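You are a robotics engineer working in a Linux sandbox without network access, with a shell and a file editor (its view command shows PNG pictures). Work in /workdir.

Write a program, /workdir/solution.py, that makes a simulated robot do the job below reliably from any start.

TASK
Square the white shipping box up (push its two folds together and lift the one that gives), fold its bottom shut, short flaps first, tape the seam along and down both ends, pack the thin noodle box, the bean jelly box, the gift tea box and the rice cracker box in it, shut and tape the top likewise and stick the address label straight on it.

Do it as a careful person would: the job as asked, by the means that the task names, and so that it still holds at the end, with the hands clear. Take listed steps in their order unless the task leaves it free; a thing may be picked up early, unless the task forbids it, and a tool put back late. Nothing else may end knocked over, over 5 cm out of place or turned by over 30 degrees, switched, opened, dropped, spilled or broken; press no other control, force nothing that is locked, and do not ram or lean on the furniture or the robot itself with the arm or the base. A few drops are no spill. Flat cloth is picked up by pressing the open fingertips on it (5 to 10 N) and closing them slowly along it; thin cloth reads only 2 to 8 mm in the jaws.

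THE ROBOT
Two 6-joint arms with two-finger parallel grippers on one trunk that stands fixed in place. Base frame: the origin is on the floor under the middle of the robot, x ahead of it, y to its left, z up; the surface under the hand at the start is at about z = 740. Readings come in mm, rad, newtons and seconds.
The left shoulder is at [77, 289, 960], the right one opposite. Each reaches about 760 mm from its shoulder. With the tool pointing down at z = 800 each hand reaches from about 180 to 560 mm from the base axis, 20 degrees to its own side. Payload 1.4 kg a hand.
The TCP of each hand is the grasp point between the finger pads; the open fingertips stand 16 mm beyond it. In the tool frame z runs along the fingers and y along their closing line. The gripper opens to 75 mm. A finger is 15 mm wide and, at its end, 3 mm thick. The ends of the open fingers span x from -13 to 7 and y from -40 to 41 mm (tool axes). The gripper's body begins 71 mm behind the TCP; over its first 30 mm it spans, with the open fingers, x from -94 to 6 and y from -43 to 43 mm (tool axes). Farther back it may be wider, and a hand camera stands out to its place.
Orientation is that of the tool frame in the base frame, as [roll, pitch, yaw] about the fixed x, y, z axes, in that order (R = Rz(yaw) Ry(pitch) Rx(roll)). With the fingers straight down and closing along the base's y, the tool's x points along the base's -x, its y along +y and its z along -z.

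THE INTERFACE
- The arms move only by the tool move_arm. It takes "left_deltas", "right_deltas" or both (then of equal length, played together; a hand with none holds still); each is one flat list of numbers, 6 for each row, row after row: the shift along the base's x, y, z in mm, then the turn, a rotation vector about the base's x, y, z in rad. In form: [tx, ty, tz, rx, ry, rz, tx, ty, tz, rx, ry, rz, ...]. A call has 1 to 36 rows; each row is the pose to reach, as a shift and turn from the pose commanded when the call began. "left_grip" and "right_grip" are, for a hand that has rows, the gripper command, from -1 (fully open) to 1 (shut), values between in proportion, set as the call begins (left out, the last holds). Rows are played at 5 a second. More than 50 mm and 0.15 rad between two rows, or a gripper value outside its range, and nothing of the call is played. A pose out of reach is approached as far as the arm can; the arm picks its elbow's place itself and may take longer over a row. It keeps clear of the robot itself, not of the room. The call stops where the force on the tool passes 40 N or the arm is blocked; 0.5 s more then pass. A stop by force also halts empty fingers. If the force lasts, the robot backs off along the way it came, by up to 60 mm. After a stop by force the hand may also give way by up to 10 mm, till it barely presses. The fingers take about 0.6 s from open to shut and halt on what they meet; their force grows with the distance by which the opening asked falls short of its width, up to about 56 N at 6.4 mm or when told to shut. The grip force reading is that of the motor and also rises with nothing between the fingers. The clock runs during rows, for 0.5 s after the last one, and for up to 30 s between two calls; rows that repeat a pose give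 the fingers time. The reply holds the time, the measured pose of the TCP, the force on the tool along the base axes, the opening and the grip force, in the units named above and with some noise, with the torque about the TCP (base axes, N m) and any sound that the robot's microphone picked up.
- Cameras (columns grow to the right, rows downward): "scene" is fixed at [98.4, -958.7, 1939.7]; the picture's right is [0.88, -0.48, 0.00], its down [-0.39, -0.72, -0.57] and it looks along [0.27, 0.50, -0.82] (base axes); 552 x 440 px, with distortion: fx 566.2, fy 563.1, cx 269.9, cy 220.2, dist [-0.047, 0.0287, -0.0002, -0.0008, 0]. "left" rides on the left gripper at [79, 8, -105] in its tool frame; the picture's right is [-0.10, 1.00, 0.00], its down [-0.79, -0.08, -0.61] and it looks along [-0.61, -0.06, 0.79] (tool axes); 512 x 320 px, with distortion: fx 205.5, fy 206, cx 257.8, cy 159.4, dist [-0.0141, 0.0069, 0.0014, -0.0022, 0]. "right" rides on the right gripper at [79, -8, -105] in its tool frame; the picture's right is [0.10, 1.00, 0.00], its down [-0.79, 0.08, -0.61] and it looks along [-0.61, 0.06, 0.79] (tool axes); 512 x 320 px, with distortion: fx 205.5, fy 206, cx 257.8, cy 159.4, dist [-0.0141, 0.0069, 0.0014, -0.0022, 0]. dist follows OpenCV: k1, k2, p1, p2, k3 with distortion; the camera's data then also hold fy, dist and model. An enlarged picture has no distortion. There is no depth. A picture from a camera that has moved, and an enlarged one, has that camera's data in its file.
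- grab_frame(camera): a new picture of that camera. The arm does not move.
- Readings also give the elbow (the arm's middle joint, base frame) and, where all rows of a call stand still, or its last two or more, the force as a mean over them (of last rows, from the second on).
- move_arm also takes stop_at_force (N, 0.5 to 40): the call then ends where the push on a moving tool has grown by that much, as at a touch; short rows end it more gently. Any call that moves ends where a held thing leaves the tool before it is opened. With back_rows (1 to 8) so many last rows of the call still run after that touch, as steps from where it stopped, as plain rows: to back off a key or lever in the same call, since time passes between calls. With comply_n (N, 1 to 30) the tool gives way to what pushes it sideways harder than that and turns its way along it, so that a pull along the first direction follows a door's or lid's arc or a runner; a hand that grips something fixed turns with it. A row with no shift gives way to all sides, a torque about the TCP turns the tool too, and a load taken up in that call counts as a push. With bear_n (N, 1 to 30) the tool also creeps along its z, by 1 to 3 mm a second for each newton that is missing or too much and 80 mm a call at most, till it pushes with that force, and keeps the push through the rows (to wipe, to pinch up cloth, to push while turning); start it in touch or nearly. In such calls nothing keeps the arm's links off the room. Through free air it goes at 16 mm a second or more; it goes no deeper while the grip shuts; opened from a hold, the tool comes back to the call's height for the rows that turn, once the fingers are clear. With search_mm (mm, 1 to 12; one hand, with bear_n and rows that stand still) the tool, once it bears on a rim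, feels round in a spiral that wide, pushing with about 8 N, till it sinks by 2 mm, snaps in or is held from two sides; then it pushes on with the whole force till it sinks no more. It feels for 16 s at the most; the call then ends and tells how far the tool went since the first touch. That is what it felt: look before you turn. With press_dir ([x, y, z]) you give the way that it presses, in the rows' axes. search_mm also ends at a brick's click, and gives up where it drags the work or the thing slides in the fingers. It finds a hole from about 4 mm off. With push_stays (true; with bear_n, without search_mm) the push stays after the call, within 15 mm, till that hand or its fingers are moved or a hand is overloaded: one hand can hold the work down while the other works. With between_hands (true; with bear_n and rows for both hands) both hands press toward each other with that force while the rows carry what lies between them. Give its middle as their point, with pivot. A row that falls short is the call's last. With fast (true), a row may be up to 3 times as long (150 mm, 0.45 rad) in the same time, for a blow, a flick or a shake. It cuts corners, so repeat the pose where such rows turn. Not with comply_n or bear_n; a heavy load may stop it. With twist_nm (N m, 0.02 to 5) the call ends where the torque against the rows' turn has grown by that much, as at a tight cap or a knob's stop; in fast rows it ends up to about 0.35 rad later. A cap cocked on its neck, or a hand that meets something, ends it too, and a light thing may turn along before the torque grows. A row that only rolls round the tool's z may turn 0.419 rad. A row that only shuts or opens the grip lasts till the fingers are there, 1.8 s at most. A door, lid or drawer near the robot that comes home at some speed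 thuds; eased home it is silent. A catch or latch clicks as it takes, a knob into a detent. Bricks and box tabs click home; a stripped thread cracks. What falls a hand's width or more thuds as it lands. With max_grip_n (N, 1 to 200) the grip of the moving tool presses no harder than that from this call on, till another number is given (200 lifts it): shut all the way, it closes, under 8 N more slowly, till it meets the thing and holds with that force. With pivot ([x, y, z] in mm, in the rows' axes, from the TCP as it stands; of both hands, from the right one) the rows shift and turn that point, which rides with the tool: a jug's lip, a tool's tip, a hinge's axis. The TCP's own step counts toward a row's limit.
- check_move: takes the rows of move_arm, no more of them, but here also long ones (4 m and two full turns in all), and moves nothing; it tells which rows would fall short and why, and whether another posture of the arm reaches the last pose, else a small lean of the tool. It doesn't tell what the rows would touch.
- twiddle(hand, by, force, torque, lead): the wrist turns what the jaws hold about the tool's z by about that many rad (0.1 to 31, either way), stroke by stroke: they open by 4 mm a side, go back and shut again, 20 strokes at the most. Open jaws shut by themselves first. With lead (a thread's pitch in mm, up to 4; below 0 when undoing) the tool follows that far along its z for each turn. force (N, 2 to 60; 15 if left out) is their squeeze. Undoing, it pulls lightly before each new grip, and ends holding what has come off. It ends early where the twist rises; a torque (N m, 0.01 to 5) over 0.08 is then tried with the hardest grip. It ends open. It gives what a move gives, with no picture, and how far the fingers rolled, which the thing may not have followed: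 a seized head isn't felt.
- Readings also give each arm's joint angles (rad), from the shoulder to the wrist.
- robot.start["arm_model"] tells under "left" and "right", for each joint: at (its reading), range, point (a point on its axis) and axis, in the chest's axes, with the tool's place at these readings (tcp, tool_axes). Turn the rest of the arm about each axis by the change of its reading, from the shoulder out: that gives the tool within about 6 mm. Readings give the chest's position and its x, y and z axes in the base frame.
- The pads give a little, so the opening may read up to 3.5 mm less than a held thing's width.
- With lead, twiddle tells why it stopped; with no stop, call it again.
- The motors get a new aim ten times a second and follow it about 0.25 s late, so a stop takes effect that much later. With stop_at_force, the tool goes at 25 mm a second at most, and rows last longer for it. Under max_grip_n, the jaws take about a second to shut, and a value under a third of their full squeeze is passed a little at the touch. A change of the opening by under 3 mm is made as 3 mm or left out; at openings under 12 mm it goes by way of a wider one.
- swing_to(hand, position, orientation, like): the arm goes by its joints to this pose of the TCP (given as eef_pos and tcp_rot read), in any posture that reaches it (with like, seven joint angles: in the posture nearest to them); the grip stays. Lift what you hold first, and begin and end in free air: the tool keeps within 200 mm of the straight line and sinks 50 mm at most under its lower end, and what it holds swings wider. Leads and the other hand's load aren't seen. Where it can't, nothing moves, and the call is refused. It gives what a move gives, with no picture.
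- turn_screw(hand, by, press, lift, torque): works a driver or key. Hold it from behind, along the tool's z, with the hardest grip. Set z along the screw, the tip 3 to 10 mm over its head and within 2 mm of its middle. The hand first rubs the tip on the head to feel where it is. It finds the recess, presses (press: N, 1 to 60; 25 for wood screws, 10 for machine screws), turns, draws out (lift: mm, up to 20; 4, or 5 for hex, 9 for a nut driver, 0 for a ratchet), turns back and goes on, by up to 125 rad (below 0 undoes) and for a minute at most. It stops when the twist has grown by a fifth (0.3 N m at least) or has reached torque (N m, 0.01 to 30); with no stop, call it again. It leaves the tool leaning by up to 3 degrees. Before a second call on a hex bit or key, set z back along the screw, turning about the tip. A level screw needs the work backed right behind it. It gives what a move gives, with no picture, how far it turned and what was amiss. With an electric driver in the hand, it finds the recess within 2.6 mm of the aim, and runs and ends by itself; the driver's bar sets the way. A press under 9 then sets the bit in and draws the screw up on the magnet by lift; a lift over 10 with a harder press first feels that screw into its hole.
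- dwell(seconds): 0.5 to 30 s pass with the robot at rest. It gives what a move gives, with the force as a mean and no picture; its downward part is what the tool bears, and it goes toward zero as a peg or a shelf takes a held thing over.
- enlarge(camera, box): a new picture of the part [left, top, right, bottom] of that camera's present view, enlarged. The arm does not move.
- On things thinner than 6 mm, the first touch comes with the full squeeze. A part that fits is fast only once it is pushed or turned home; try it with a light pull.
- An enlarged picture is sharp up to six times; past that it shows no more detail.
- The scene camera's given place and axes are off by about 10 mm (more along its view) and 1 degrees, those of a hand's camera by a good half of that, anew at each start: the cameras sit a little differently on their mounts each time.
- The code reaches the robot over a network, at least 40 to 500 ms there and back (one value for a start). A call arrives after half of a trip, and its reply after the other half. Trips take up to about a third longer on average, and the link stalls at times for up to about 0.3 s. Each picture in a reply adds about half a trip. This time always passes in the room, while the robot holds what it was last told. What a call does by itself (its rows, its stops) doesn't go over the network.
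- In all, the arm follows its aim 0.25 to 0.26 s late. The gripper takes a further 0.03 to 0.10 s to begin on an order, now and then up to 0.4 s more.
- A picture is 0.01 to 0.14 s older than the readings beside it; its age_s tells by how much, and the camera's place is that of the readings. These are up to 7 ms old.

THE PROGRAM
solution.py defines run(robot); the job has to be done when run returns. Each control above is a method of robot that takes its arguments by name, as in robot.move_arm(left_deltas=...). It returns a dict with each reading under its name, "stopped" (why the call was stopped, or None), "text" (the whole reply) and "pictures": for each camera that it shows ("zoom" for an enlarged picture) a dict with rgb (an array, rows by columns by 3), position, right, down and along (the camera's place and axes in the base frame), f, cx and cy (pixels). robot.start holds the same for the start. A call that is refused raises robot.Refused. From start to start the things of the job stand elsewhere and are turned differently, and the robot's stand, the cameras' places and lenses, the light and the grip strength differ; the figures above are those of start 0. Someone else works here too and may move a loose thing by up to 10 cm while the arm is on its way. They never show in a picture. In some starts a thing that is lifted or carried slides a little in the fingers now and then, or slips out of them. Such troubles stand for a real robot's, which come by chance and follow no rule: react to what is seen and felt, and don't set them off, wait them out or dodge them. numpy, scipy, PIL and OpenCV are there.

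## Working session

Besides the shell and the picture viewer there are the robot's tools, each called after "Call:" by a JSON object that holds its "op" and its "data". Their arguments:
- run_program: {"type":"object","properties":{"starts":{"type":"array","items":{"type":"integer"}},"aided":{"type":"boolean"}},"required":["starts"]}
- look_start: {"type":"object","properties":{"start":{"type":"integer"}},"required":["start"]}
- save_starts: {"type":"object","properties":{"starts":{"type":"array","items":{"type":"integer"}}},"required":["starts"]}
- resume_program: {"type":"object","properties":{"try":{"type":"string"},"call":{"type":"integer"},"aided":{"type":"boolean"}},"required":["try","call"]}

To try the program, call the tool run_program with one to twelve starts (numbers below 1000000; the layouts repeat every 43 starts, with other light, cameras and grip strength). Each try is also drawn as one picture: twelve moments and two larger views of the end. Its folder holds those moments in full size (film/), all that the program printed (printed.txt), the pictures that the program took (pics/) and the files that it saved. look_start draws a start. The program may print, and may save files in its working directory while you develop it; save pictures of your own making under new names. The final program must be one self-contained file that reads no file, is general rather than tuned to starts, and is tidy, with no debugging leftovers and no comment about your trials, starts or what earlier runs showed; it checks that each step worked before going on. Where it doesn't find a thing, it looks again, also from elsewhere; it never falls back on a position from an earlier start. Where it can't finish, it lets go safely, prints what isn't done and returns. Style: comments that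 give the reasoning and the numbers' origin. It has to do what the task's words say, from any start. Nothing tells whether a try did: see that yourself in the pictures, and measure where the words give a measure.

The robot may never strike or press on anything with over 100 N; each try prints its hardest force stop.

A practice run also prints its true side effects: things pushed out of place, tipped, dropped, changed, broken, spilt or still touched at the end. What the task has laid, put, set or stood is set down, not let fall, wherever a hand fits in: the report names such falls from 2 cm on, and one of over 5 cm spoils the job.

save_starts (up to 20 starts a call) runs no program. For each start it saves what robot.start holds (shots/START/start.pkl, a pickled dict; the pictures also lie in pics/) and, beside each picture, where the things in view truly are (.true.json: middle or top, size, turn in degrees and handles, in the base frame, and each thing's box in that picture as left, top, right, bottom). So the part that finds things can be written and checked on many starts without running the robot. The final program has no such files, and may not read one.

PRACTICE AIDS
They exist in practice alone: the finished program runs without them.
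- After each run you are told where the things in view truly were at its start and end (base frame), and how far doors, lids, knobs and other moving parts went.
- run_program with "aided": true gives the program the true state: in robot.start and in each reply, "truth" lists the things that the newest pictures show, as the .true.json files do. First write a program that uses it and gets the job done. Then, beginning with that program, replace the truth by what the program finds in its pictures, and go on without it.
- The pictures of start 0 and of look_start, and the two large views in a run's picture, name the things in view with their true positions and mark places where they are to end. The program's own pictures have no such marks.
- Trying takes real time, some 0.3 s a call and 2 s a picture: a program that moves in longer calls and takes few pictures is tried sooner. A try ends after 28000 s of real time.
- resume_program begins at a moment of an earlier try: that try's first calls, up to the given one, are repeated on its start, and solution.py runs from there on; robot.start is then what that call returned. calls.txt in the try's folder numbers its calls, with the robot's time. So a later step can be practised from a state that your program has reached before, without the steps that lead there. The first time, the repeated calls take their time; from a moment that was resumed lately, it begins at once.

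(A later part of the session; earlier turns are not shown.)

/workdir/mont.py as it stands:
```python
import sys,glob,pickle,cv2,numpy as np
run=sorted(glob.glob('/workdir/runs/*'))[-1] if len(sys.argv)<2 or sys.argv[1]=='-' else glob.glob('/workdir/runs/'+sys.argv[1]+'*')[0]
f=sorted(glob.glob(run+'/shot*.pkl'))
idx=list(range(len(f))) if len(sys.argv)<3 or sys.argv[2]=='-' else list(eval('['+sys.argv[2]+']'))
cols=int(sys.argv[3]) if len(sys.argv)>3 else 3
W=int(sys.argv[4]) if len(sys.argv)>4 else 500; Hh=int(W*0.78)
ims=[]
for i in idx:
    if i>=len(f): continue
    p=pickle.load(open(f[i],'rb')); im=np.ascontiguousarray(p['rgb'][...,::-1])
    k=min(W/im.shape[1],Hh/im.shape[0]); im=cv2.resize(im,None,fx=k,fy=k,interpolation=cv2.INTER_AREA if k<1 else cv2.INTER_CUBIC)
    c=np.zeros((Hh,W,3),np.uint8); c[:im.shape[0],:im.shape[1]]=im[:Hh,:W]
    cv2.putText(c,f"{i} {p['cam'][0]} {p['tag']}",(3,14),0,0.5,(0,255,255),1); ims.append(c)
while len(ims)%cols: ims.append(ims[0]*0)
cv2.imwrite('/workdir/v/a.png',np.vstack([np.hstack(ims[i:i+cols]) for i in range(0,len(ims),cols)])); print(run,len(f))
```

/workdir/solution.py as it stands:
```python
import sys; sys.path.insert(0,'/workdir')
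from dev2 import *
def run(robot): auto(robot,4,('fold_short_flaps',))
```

Call:
{"op": "resume_program", "data": {"try": "065_start11", "call": 168, "aided": true}}

```text
start 11: the program ran to its end; ended at 388 s after 32 calls; force stops 0; side effects: gift carton back bottom is still touched; gift carton right bottom is still touched; picture: runs/066_start11/film.png
truly, at the start (base frame, mm): white shipping box middle [307.0, -112.0, 742.0], turned -90.0 degrees; thin noodle box middle [395.0, 262.0, 754.0], turned -92.0 degrees; white shipping box inside top [263.0, -112.0, 828.0], turned -90.0 degrees; bean jelly box middle [299.0, 49.0, 755.0], turned -3.0 degrees; gift tea box middle [325.0, 127.0, 760.0], turned -168.0 degrees; rice cracker box middle [238.0, 310.0, 760.0], turned 134.0 degrees; address label middle [513.0, 44.0, 815.0], turned -78.0 degrees; white shipping box left wall middle [307.0, -77.0, 749.0], turned to 2.0 degrees (shut 90.0, open 0.0); white shipping box left top flap middle [397.0, -77.0, 749.0], turned to 0.0 degrees (shut 90.0, open 0.0); white shipping box front top flap middle [401.0, -112.0, 742.0], turned to 0.0 degrees (shut 90.0, open 0.0); white shipping box left bottom flap middle [217.0, -77.0, 749.0], turned to 0.0 degrees (shut 90.0, open 0.0); white shipping box front bottom flap middle [213.0, -112.0, 742.0], turned to 0.0 degrees (shut 90.0, open 0.0); white shipping box back wall middle [308.0, -282.0, 752.0], turned to 178.0 degrees (shut 90.0, open 0.0); white shipping box back top flap middle [401.0, -282.0, 752.0], turned to 0.0 degrees (shut 90.0, open 0.0); white shipping box back bottom flap middle [214.0, -282.0, 752.0], turned to 0.0 degrees (shut 90.0, open 0.0); white shipping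 box right wall middle [308.0, -317.0, 745.0], turned to 2.0 degrees (shut 90.0, open 0.0)
truly, at the end (base frame, mm): white shipping box middle [267.0, -267.0, 877.0], turned -32.0 degrees; thin noodle box middle [395.0, 262.0, 754.0], turned -92.0 degrees; white shipping box inside top [313.0, -193.0, 921.0], turned -32.0 degrees; bean jelly box middle [299.0, 49.0, 755.0], turned -3.0 degrees; gift tea box middle [325.0, 127.0, 760.0], turned -168.0 degrees; rice cracker box middle [238.0, 310.0, 760.0], turned 134.0 degrees; address label middle [513.0, 44.0, 815.0], turned -78.0 degrees; white shipping box right bottom flap middle [451.0, -304.0, 966.0], turned to 2.2 degrees (shut 90.0, open 0.0); white shipping box back bottom flap middle [434.0, -210.0, 969.0], turned to -4.9 degrees (shut 90.0, open 0.0); white shipping box right wall middle [451.0, -306.0, 876.0], turned to 49.1 degrees (shut 90.0, open 0.0); white shipping box back wall middle [431.0, -214.0, 875.0], turned to 130.9 degrees (shut 90.0, open 0.0); white shipping box front bottom flap middle [267.0, -266.0, 971.0], turned to -0.4 degrees (shut 90.0, open 0.0); white shipping box left bottom flap middle [248.0, -175.0, 966.0], turned to 1.0 degrees (shut 90.0, open 0.0); white shipping box right top flap middle [451.0, -311.0, 787.0], turned to -4.2 degrees (shut 90.0, open 0.0); white shipping box back top flap middle [427.0, -221.0, 782.0], turned to 9.5 degrees (shut 90.0, open 0.0); white shipping box left wall middle [247.0, -175.0, 876.0], turned to 49.1 degrees (shut 90.0, open 0.0)
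truly, parts that move: white shipping box left wall turns from 90 (shut) to 0 (open) degrees: 2 at the start, 2 to 135 on the way, 49.1 at the end; white shipping box left top flap turns from 90 (shut) to 0 (open) degrees: 0 at the start, 0 to 3.8 on the way, 1.2 at the end; white shipping box front top flap turns from 90 (shut) to 0 (open) degrees: 0 at the start, 0 to 0.7 on the way, 0.7 at the end; white shipping box left bottom flap turns from 90 (shut) to 0 (open) degrees: 0 at the start, 0 to 1 on the way, 1 at the end; white shipping box front bottom flap turns from 90 (shut) to 0 (open) degrees: 0 at the start, -0.4 to 0.1 on the way, -0.4 at the end; white shipping box back wall turns from 90 (shut) to 0 (open) degrees: 178 at the start, 45 to 178 on the way, 130.9 at the end; white shipping box back top flap turns from 90 (shut) to 0 (open) degrees: 0 at the start, 0 to 9.5 on the way, 9.5 at the end; white shipping box back bottom flap turns from 90 (shut) to 0 (open) degrees: 0 at the start, -5.9 to 0.3 on the way, -4.9 at the end
```

```bash
cd /workdir && cat > r.sh <<'E'
#!/bin/bash
# r.sh [run] [idx] [cols] [w]
cd /workdir; R=$(ls -d runs/${1:-}* | tail -1); [ "$1" = "-" ] && R=$(ls -d runs/* | tail -1)
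cut -c1-${C:-230} $R/log.txt | grep -v "${X:-^$}" | tail -${N:-70}; python3 mont.py $(basename $R) ${2:--} ${3:-4} ${4:-400}
E
./r.sh 066 "0,*range(3,14)"
```

```text
from /workdir/runs/065_start11/s3.ck
== 4 folding the bottom shut
[168 342s] box [247. 177. 274.]
   ang  backB=-0 backT=0 backW=97 frontB=0 frontT=1 rightB=0 rightT=-0 rightW=83 ('box', [320.0, -265.0, 876.0], -89.0, 90)
[171 342s]    find the carton (array([ 395. , -279.8,  -89.5,    7.2]), 248, np.int64(427))
[173 350s] fold_short_flaps:62 l [ 373.2 -117.3  998.5] e=[-0.2  0.6  2.8] r [ 374.5 -446.4  907.8] e=[-1.8 -0.6 -0.5]
   ang  backB=-0 backW=97 frontB=0 leftB=-0 leftT=1 leftW=83 rightB=0 rightT=-0 rightW=83 ('box', [320.0, -265.0, 876.0], -89.0, 90)
[175 352s] fold_short_flaps:63 r [ 374.4 -407.3  907.2] e=[-1.5 -2.5 -1.2]
   ang  backB=-0 backW=97 frontB=0 frontT=1 leftB=-0 leftW=83 rightB=0 rightT=-0 rightW=83 ('box', [320.0, -265.0, 876.0], -89.0, 90)
[177 357s] fold_short_flaps:64 l [ 372.5 -205.8  922.6] e=[-1.7  0.3 -1.2]
   ang  backB=-0 backW=128 frontB=-0 leftB=1 leftT=1 leftW=52 rightB=0 rightT=-0 rightW=52 ('box', [273.0, -285.0, 876.0], -60.0, 90)
[179 361s] fold_short_flaps:65 l [ 373.9 -128.4 1003.5] e=[ 0.3 -1.7  0.7]
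   ang  backB=-0 backT=0 backW=120 frontB=-0 leftB=1 leftW=60 rightB=0 rightT=-0 rightW=60 ('box', [272.0, -292.0, 876.0], -60.0, 90)
[181 363s] fold_short_flaps:66 l [ 391.7 -123.   905. ] e=[-1.8 -3.3  5.6] r [ 359.8 -465.3  940.8] e=[0.3 0.4 2.4]
   ang  backB=-0 backW=120 frontB=-0 leftB=1 leftT=1 leftW=60 rightB=0 rightT=-0 rightW=60 ('box', [272.0, -292.0, 876.0], -60.0, 90)
[183 365s] fold_short_flaps:67 l [ 393.7 -155.1  901.8] e=[-0.1  0.7  2.5]
   ang  backB=-0 backT=0 backW=120 leftB=1 leftT=1 leftW=60 rightB=0 rightT=-0 rightW=60 ('box', [272.0, -292.0, 876.0], -60.0, 90)
[186 370s] fold_short_flaps:69 r [ 385.5 -383.2  996.3] e=[-0.2 -0.1  0.7]
   ang  backB=-0 backT=0 backW=120 frontB=-0 leftB=1 leftT=1 leftW=60 rightB=0 rightW=60 ('box', [272.0, -292.0, 876.0], -60.0, 90)
[188 375s] fold_short_flaps:70 r [ 390.1 -302.5  936.3] e=[ 4.3  4.4 16.2]
   ang  backB=0 backT=2 backW=117 frontB=-0 leftB=1 leftW=63 rightB=2 rightT=-0 rightW=63 ('box', [265.0, -244.0, 879.0], -55.0, 91)
[190 377s] fold_short_flaps:71 l [ 387.8 -184.9  988.2] e=[12.9 13.4  1.4]
   ang  backB=-6 backT=4 backW=123 frontB=-0 leftB=1 leftW=57 rightB=2 rightT=-0 rightW=57 ('box', [259.0, -265.0, 879.0], -45.0, 91)
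[192 380s] fold_short_flaps:72 l [ 395.9 -194.1  924.3] e=[20.6 11.8  3.7]
   ang  backB=-6 backT=4 backW=124 frontB=-0 leftB=1 leftW=56 rightB=2 rightT=-0 rightW=56 ('box', [257.0, -273.0, 880.0], -43.0, 91)
[194 383s] fold_short_flaps:73 r [ 393.8 -290.5  933.5] e=[  8.2 -10.3  19.5]
   ang  backB=-3 backT=4 backW=131 frontB=-0 leftB=1 leftW=49 rightB=2 rightT=-1 rightW=49 ('box', [265.0, -270.0, 881.0], -33.0, 92)
[196 386s] fold_short_flaps:74 l [ 374.3 -154.3 1019.8] e=[ 0.4 -1.5 -3.8]
   ang  backB=-5 backT=10 backW=131 frontB=-0 leftB=1 leftW=49 rightB=2 rightT=-4 rightW=49 ('box', [267.0, -268.0, 877.0], -32.0, 91)
[197 386s] bridge [-0.2 -8.   1.7]
   ang  backB=-5 backT=10 backW=131 frontB=-0 leftB=1 leftW=49 rightB=2 rightT=-4 rightW=49 ('box', [267.0, -268.0, 877.0], -32.0, 91)
FAILED folding the bottom shut Trouble('stop') <lambda>:222 shut:108
[198 386s] end
   ang  backB=-5 backT=10 backW=131 frontB=-0 leftB=1 leftW=49 rightB=2 rightT=-4 rightW=49 ('box', [267.0, -267.0, 877.0], -32.0, 91)
/workdir/runs/066_start11 18
```

View /workdir/v/a.png

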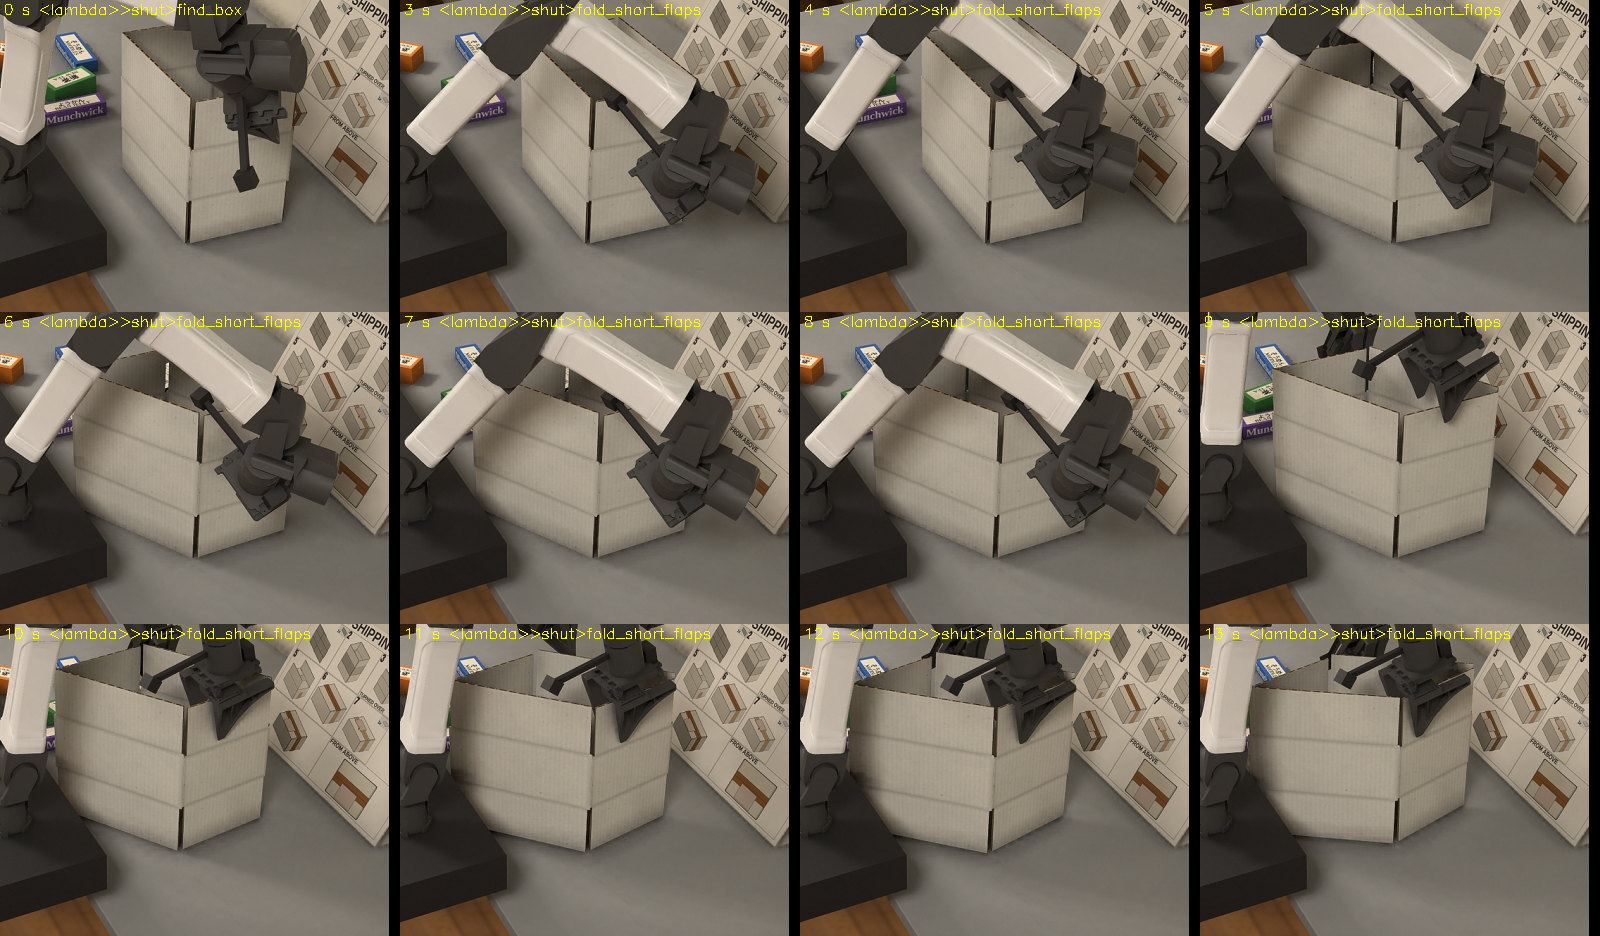

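```bash
cd /workdir && for r in 037 038 039 041; do echo "=== $r"; cat runs/${r}_start0/solution.py 2>/dev/null | cut -c1-220 | head -45; grep -a "ang" runs/${r}_start0/log.txt | cut -c1-190 | head -12; done
```

```text
=== 037
import sys; sys.path.insert(0,'/workdir')
from job import *
c=vec(386.5,-262,740); u=turn(Z,-94)[:,0]; v=cross(Z,u); th=75.7
side={'left':-1,'right':1}; out={'left':22,'right':28}; lean={'left':33,'right':18}
def at(h,inward,up):
    s=side[h]; R=tool(-Z-s*np.tan(np.radians(lean[h]))*u+np.tan(np.radians(out[h]))*v,s*u)
    return by_tip(c+s*(120-inward)*u+(184+up)*Z+10*v,R)
def run(robot):
    b=Job(robot,'/workdir/runs/035_start0/up.ck')
    def both(*ws): return {h:[at(h,*w) for w in ws] for h in HANDS}
    def rep(tag): b.shot(); b.angles(tag); b.rep('')
    b.swing(**{h:w[0] for h,w in both((-60,60)).items()})
    b.move(**both((-20,58),(25,50)),speed=60); rep('45')
    b.move(**both((48,25),(55,5)),speed=50); rep('90'); b.look(c+184*Z,400)
    b.move(**both((50,-20),(42,-40)),speed=40); rep('135'); b.look(c+184*Z,400)
    b.move(**both((50,-20),(55,10),(50,55)),speed=50); rep('back')
    b.move(**both((-40,70)),speed=100); b.walls(); b.look(c+184*Z,400); b.save('short')
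   ang 45 backB=-2 backT=1 backW=102 frontB=-1 leftB=16 leftT=1 leftW=78 rightB=18 rightT=-0 rightW=78 ('box', [309.0, -234.0, 876.0], -96.0, 90)
   ang 90 backB=-6 backW=102 frontB=-4 leftB=27 leftT=1 leftW=78 rightB=36 rightT=-0 rightW=78 ('box', [311.0, -234.0, 876.0], -96.0, 90)
   ang 135 backB=-5 backT=13 backW=96 frontB=-2 leftB=30 leftT=1 leftW=84 rightB=56 rightT=-0 rightW=84 ('box', [324.0, -253.0, 876.0], -96.0, 91)
   ang back backB=-2 backW=94 frontB=-1 leftB=24 leftT=1 leftW=86 rightB=47 rightT=-0 rightW=86 ('box', [287.0, -263.0, 876.0], -94.0, 90)
   ang  backB=-2 backW=94 frontB=-1 leftB=14 leftT=1 leftW=86 rightB=29 rightT=-0 rightW=86 ('box', [287.0, -263.0, 876.0], -94.0, 90)
=== 038
import sys; sys.path.insert(0,'/workdir')
from job import *
c=vec(373.5,-274.5,740); u=turn(Z,-94)[:,0]; v=cross(Z,u)
side={'left':-1,'right':1}; out={'left':22,'right':28}; lean={'left':35,'right':24}
def at(h,phi,push=0,off=0,r=68):
    s=side[h]; R=tool(-Z-s*np.tan(np.radians(lean[h]))*u+np.tan(np.radians(out[h]))*v,s*u)
    d=-s*sind(phi)*u+cosd(phi)*Z; o=s*cosd(phi)*u+sind(phi)*Z
    return (*by_tip(c+s*120*u+184*Z+r*d+(off+np.interp(phi,[0,70,100],[20,14,8]))*o,R),-push*o)
def run(robot):
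    b=Job(robot,'/workdir/runs/037_start0/short.ck')
    def both(*ws): return {h:[at(h,*w) for w in ws] for h in HANDS}
    def rep(tag): b.shot(); b.angles(tag); b.rep('')
    b.move(**both((15,0,15)),speed=60)
    for phi in (35,55,75,95,110,125):
        b.move(**both((phi-8,3),(phi,3)),speed=50); rep(phi)
    b.look(c+184*Z,400)
    b.move(**both((110,1),(90,0),(70,0)),speed=50); rep('back')
    b.move(**both((45,0,20),(0,0,40)),speed=100); b.walls(); b.look(c+184*Z,400); b.save('short')
   ang 35 backB=-2 backW=94 frontB=-1 leftB=21 leftT=1 leftW=86 rightB=36 rightT=-0 rightW=86 ('box', [286.0, -272.0, 876.0], -93.0, 90)
   ang 55 backB=-2 backW=94 frontB=-1 leftB=34 leftT=1 leftW=86 rightB=50 rightT=-0 rightW=86 ('box', [287.0, -272.0, 876.0], -93.0, 90)
   ang 75 backB=-3 backW=94 frontB=-2 leftB=54 leftT=1 leftW=86 rightB=64 rightT=-0 rightW=86 ('box', [290.0, -273.0, 876.0], -93.0, 90)
   ang 95 backB=-3 backW=93 frontB=-3 frontT=-2 leftB=78 leftT=1 leftW=87 rightB=78 rightT=-0 rightW=87 ('box', [295.0, -275.0, 876.0], -93.0, 90)
   ang 110 backB=-2 backW=92 frontB=0 frontT=-6 leftB=80 leftT=1 leftW=88 rightB=73 rightT=-0 rightW=88 ('box', [301.0, -276.0, 876.0], -93.0, 90)
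   ang 125 backB=-2 backT=14 backW=92 frontB=1 leftB=80 leftT=1 leftW=88 rightB=69 rightT=-0 rightW=88 ('box', [308.0, -276.0, 875.0], -93.0, 90)
   ang back backB=-2 backW=91 frontB=1 frontT=2 leftB=57 leftT=1 leftW=89 rightB=60 rightT=-0 rightW=89 ('box', [285.0, -277.0, 876.0], -95.0, 90)
=== 039
import sys; sys.path.insert(0,'/workdir')
from job import *
c=vec(373.5,-274.5,740); u=turn(Z,-94)[:,0]; v=cross(Z,u)
side={'left':-1,'right':1}; out={'left':22,'right':22}; lean={'left':40,'right':20}
def at(h,phi,push=0,off=0,r=68):
    s=side[h]; R=tool(-Z-s*np.tan(np.radians(lean[h]))*u+np.tan(np.radians(out[h]))*v,s*u-0.45*v)
    d=-s*sind(phi)*u+cosd(phi)*Z; o=s*cosd(phi)*u+sind(phi)*Z
    return (*by_tip(c+s*120*u+184*Z+40*v+r*d+(off+np.interp(phi,[0,70,100],[20,14,8]))*o,R),-push*o)
def lg(h,phi,push=0,off=0,r=70,up=0):
    s=side[h]; R=poking(u,44,20) if h=='left' else poking(-u,33,35)
    d=-s*sind(phi)*v+cosd(phi)*Z; o=s*cosd(phi)*v+sind(phi)*Z
    return (*by_tip(c+s*(87*v+15*u)+(187.5+up)*Z+r*d+(off+np.interp(phi,[0,70,90],[16,10,5]))*o,R),-push*o)
def run(robot):
    global c,u,v
    b=Job(robot,'/workdir/runs/037_start0/short.ck')
    def both(*ws,f=at): return {h:[f(h,*w) for w in ws] for h in HANDS}
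    def rep(tag): b.shot(); b.angles(tag); b.rep('')
    b.move(**both((15,0,15)),speed=60)
    b.move(**both((27,3),(35,3),(47,3),(60,4),(75,4),(90,4)),speed=50); rep(90)
    for phi in (110,128):
        b.move(**both((phi-8,4),(phi,4)),speed=50); rep(phi)
    b.look(c+184*Z,400)
    b.move(**both((110,2),(90,0),(70,0)),speed=50); rep('back')
    b.move(**both((60,0,50)),speed=100); c,u,_=b.walls(); c[2]=740; v=cross(Z,u); b.save('short')
    b.move(**both((0,0,22,70,50),f=lg)); b.move(**both((0,0,22),f=lg)); rep('ready')
    b.move(**both((0,0),(0,3),(12,4),(25,4),f=lg),speed=40); rep(25)
    b.move(**both((40,4),(55,4),f=lg),speed=50); rep(55); b.look(c+184*Z,400)
    b.move(**both((70,5),(82,5),(90,6),f=lg),speed=50); rep(90); b.look(c+184*Z,400)
    b.move(**both((80,3),(65,0),(50,0,30),f=lg),speed=50); b.walls(); b.look(c+184*Z,400); b.save('long')
   ang 90 backB=-2 backT=3 backW=92 frontB=-2 leftB=82 leftT=1 leftW=88 rightB=82 rightT=-0 rightW=88 ('box', [293.0, -273.0, 876.0], -94.0, 90)
   ang 110 backB=-2 backT=3 backW=92 frontB=-2 frontT=1 leftB=118 leftT=1 leftW=88 rightB=106 rightT=-0 rightW=88 ('box', [292.0, -273.0, 876.0], -94.0, 90)
   ang 128 backB=-2 backT=3 backW=92 frontB=-2 frontT=1 leftB=136 leftT=1 leftW=88 rightB=122 rightT=-0 rightW=88 ('box', [292.0, -273.0, 876.0], -94.0, 90)
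   ang back backB=-2 backT=2 backW=92 frontB=-2 leftB=74 leftT=1 leftW=88 rightB=66 rightT=-0 rightW=88 ('box', [292.0, -273.0, 876.0], -94.0, 90)
   ang  backB=-2 backW=92 frontB=-2 leftB=74 leftT=1 leftW=88 rightB=66 rightT=-0 rightW=88 ('box', [292.0, -273.0, 876.0], -94.0, 90)
   ang ready backB=-2 backT=2 backW=92 frontB=-2 frontT=1 leftB=74 leftW=88 rightB=66 rightT=-0 rightW=88 ('box', [292.0, -273.0, 876.0], -94.0, 90)
   ang 25 backB=6 backT=1 backW=90 frontB=5 frontT=0 leftB=74 leftW=90 rightB=66 rightT=-0 rightW=90 ('box', [291.0, -271.0, 876.0], -101.0, 90)
   ang 55 backB=7 backT=1 backW=90 frontB=5 frontT=0 leftB=74 leftW=90 rightB=66 rightW=90 ('box', [293.0, -275.0, 876.0], -103.0, 90)
   ang 90 backB=7 backT=10 backW=90 frontB=5 frontT=-9 leftB=74 leftW=90 rightB=66 rightW=90 ('box', [306.0, -279.0, 876.0], -103.0, 90)
   ang  backB=7 backT=0 backW=90 frontB=5 frontT=-1 leftB=74 leftW=90 rightB=66 rightW=90 ('box', [295.0, -277.0, 876.0], -103.0, 87)
=== 041
import sys; sys.path.insert(0,'/workdir')
from job import *
c=vec(373.5,-274.5,740); u=turn(Z,-94)[:,0]; v=cross(Z,u)
def arc(h,out,half,hinge,R,phi,push=0,off=0,side=0*Z,r=68):
    d=-sind(phi)*out+cosd(phi)*Z; o=cosd(phi)*out+sind(phi)*Z
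    return (*by_tip(c+half*out+hinge*Z+side+r*d+(off+np.interp(phi,[0,70,90],[10,8,5]))*o,R),-push*o)
RBf=lambda lean,out: turn(u,out)@tool(-sind(lean)*u-cosd(lean)*Z,Z)
RB=RBf(52,5)
RL=tool(-Z+np.tan(np.radians(48))*u+np.tan(np.radians(10))*v,-u-0.3*v)
sl=lambda *a,**k: arc('left',-u,120,184,RL,*a,side=-25*v,r=55,**k)
sr=lambda *a,**k: arc('right',u,120,184,RBf(30,22),*a,side=38*v,**k)
bar=lambda at,up,push,R=RB: (*by_tip(c+at*u+38*v+(186+up)*Z,R),-push*Z)
RN=poking(u,44,20); RF=poking(-u,25,50)
nl=lambda *a,**k: arc('left',-v,87,187.5,RN,*a,side=-75*u,**k)
fr=lambda *a,**k: arc('right',v,87,187.5,RF,*a,side=30*u,**k)
RH=tool(sind(40)*(cosd(20)*u+sind(20)*v)-cosd(40)*Z,-Z)
hold=lambda up,push=0: (*by_tip(c-80*u+(189+up)*Z,RH),-push*Z)
def run(robot):
    global c,u,v
    b=Job(robot,'/workdir/runs/037_start0/short.ck')
    def rep(tag,look=True):
        b.shot(); b.angles(tag); b.rep('')
        if look: b.look(c+184*Z,450,tag)
    b.swing(left=sl(15,0,35)[:2],right=sr(15,0,30)[:2])
    W=[(15,0),(27,2),(40,2.5),(60,3)]
    b.move(left=[sl(*w) for w in W],right=[sr(*w) for w in W],speed=50)
    b.move(left=[sl(78,4),sl(95,5)],right=[bar(50,24,3,RBf(35,17)),bar(35,20,3,RBf(40,12))],speed=50); rep('fold')
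    b.move(right=bar(-55,22,3),speed=60); b.arm['right'].works_at=vec(-50,0,-18)
    b.move(right=bar(-55,-10,6),speed=50); rep('bar')
    b.move(left=[sl(70,0,5),sl(50,0,70)],right=bar(-55,-10,8.5),speed=80); rep('left off')
    b.move(left=[nl(0,0,30,r=125),nl(0,0,30)]); b.move(left=[nl(*w) for w in ((0,0),(15,1.5),(30,2.5),(50,3.5),(70,5))],speed=50); rep('near')
    b.move(right=[bar(-55,10,0),bar(-40,100,0,RBf(35,20))],speed=100); b.arm['right'].works_at=TIP*Z
    b.move(left=nl(90,9),speed=50); rep('near 90')
    b.swing(right=fr(0,0,25,r=120)[:2]); b.move(right=fr(0,0,25)); b.move(right=[fr(*w) for w in ((0,0),(15,1.5),(30,2.5),(50,3.5),(70,5),(90,8))],speed=50); rep('far'); b.save('both')
   ang fold backB=-1 backT=1 backW=88 frontB=-2 frontT=0 leftB=14 leftT=1 leftW=92 rightB=79 rightT=-0 rightW=92 ('box', [298.0, -332.0, 876.0], -80.0, 90)
   ang bar backB=-3 backT=2 backW=88 frontB=-1 frontT=-0 leftB=14 leftT=1 leftW=92 rightB=114 rightW=92 ('box', [302.0, -335.0, 877.0], -79.0, 90)
   ang left off backB=-2 backT=2 backW=88 frontB=-1 frontT=-0 leftB=14 leftT=1 leftW=92 rightB=119 ('box', [302.0, -337.0, 876.0], -78.0, 90)
   ang near backB=-2 backT=2 backW=88 frontB=-1 frontT=-0 leftB=14 leftT=1 leftW=92 rightB=119 ('box', [302.0, -337.0, 876.0], -78.0, 90)
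   ang near 90 backB=-2 backT=2 backW=91 frontB=-1 frontT=0 leftB=14 leftT=1 leftW=89 rightB=71 rightW=89 ('box', [303.0, -340.0, 876.0], -78.0, 90)
   ang far backB=3 backT=-5 backW=91 frontB=-1 frontT=5 leftB=14 leftT=1 leftW=89 rightB=71 rightW=89 ('box', [222.0, -339.0, 876.0], -75.0, 90)
```

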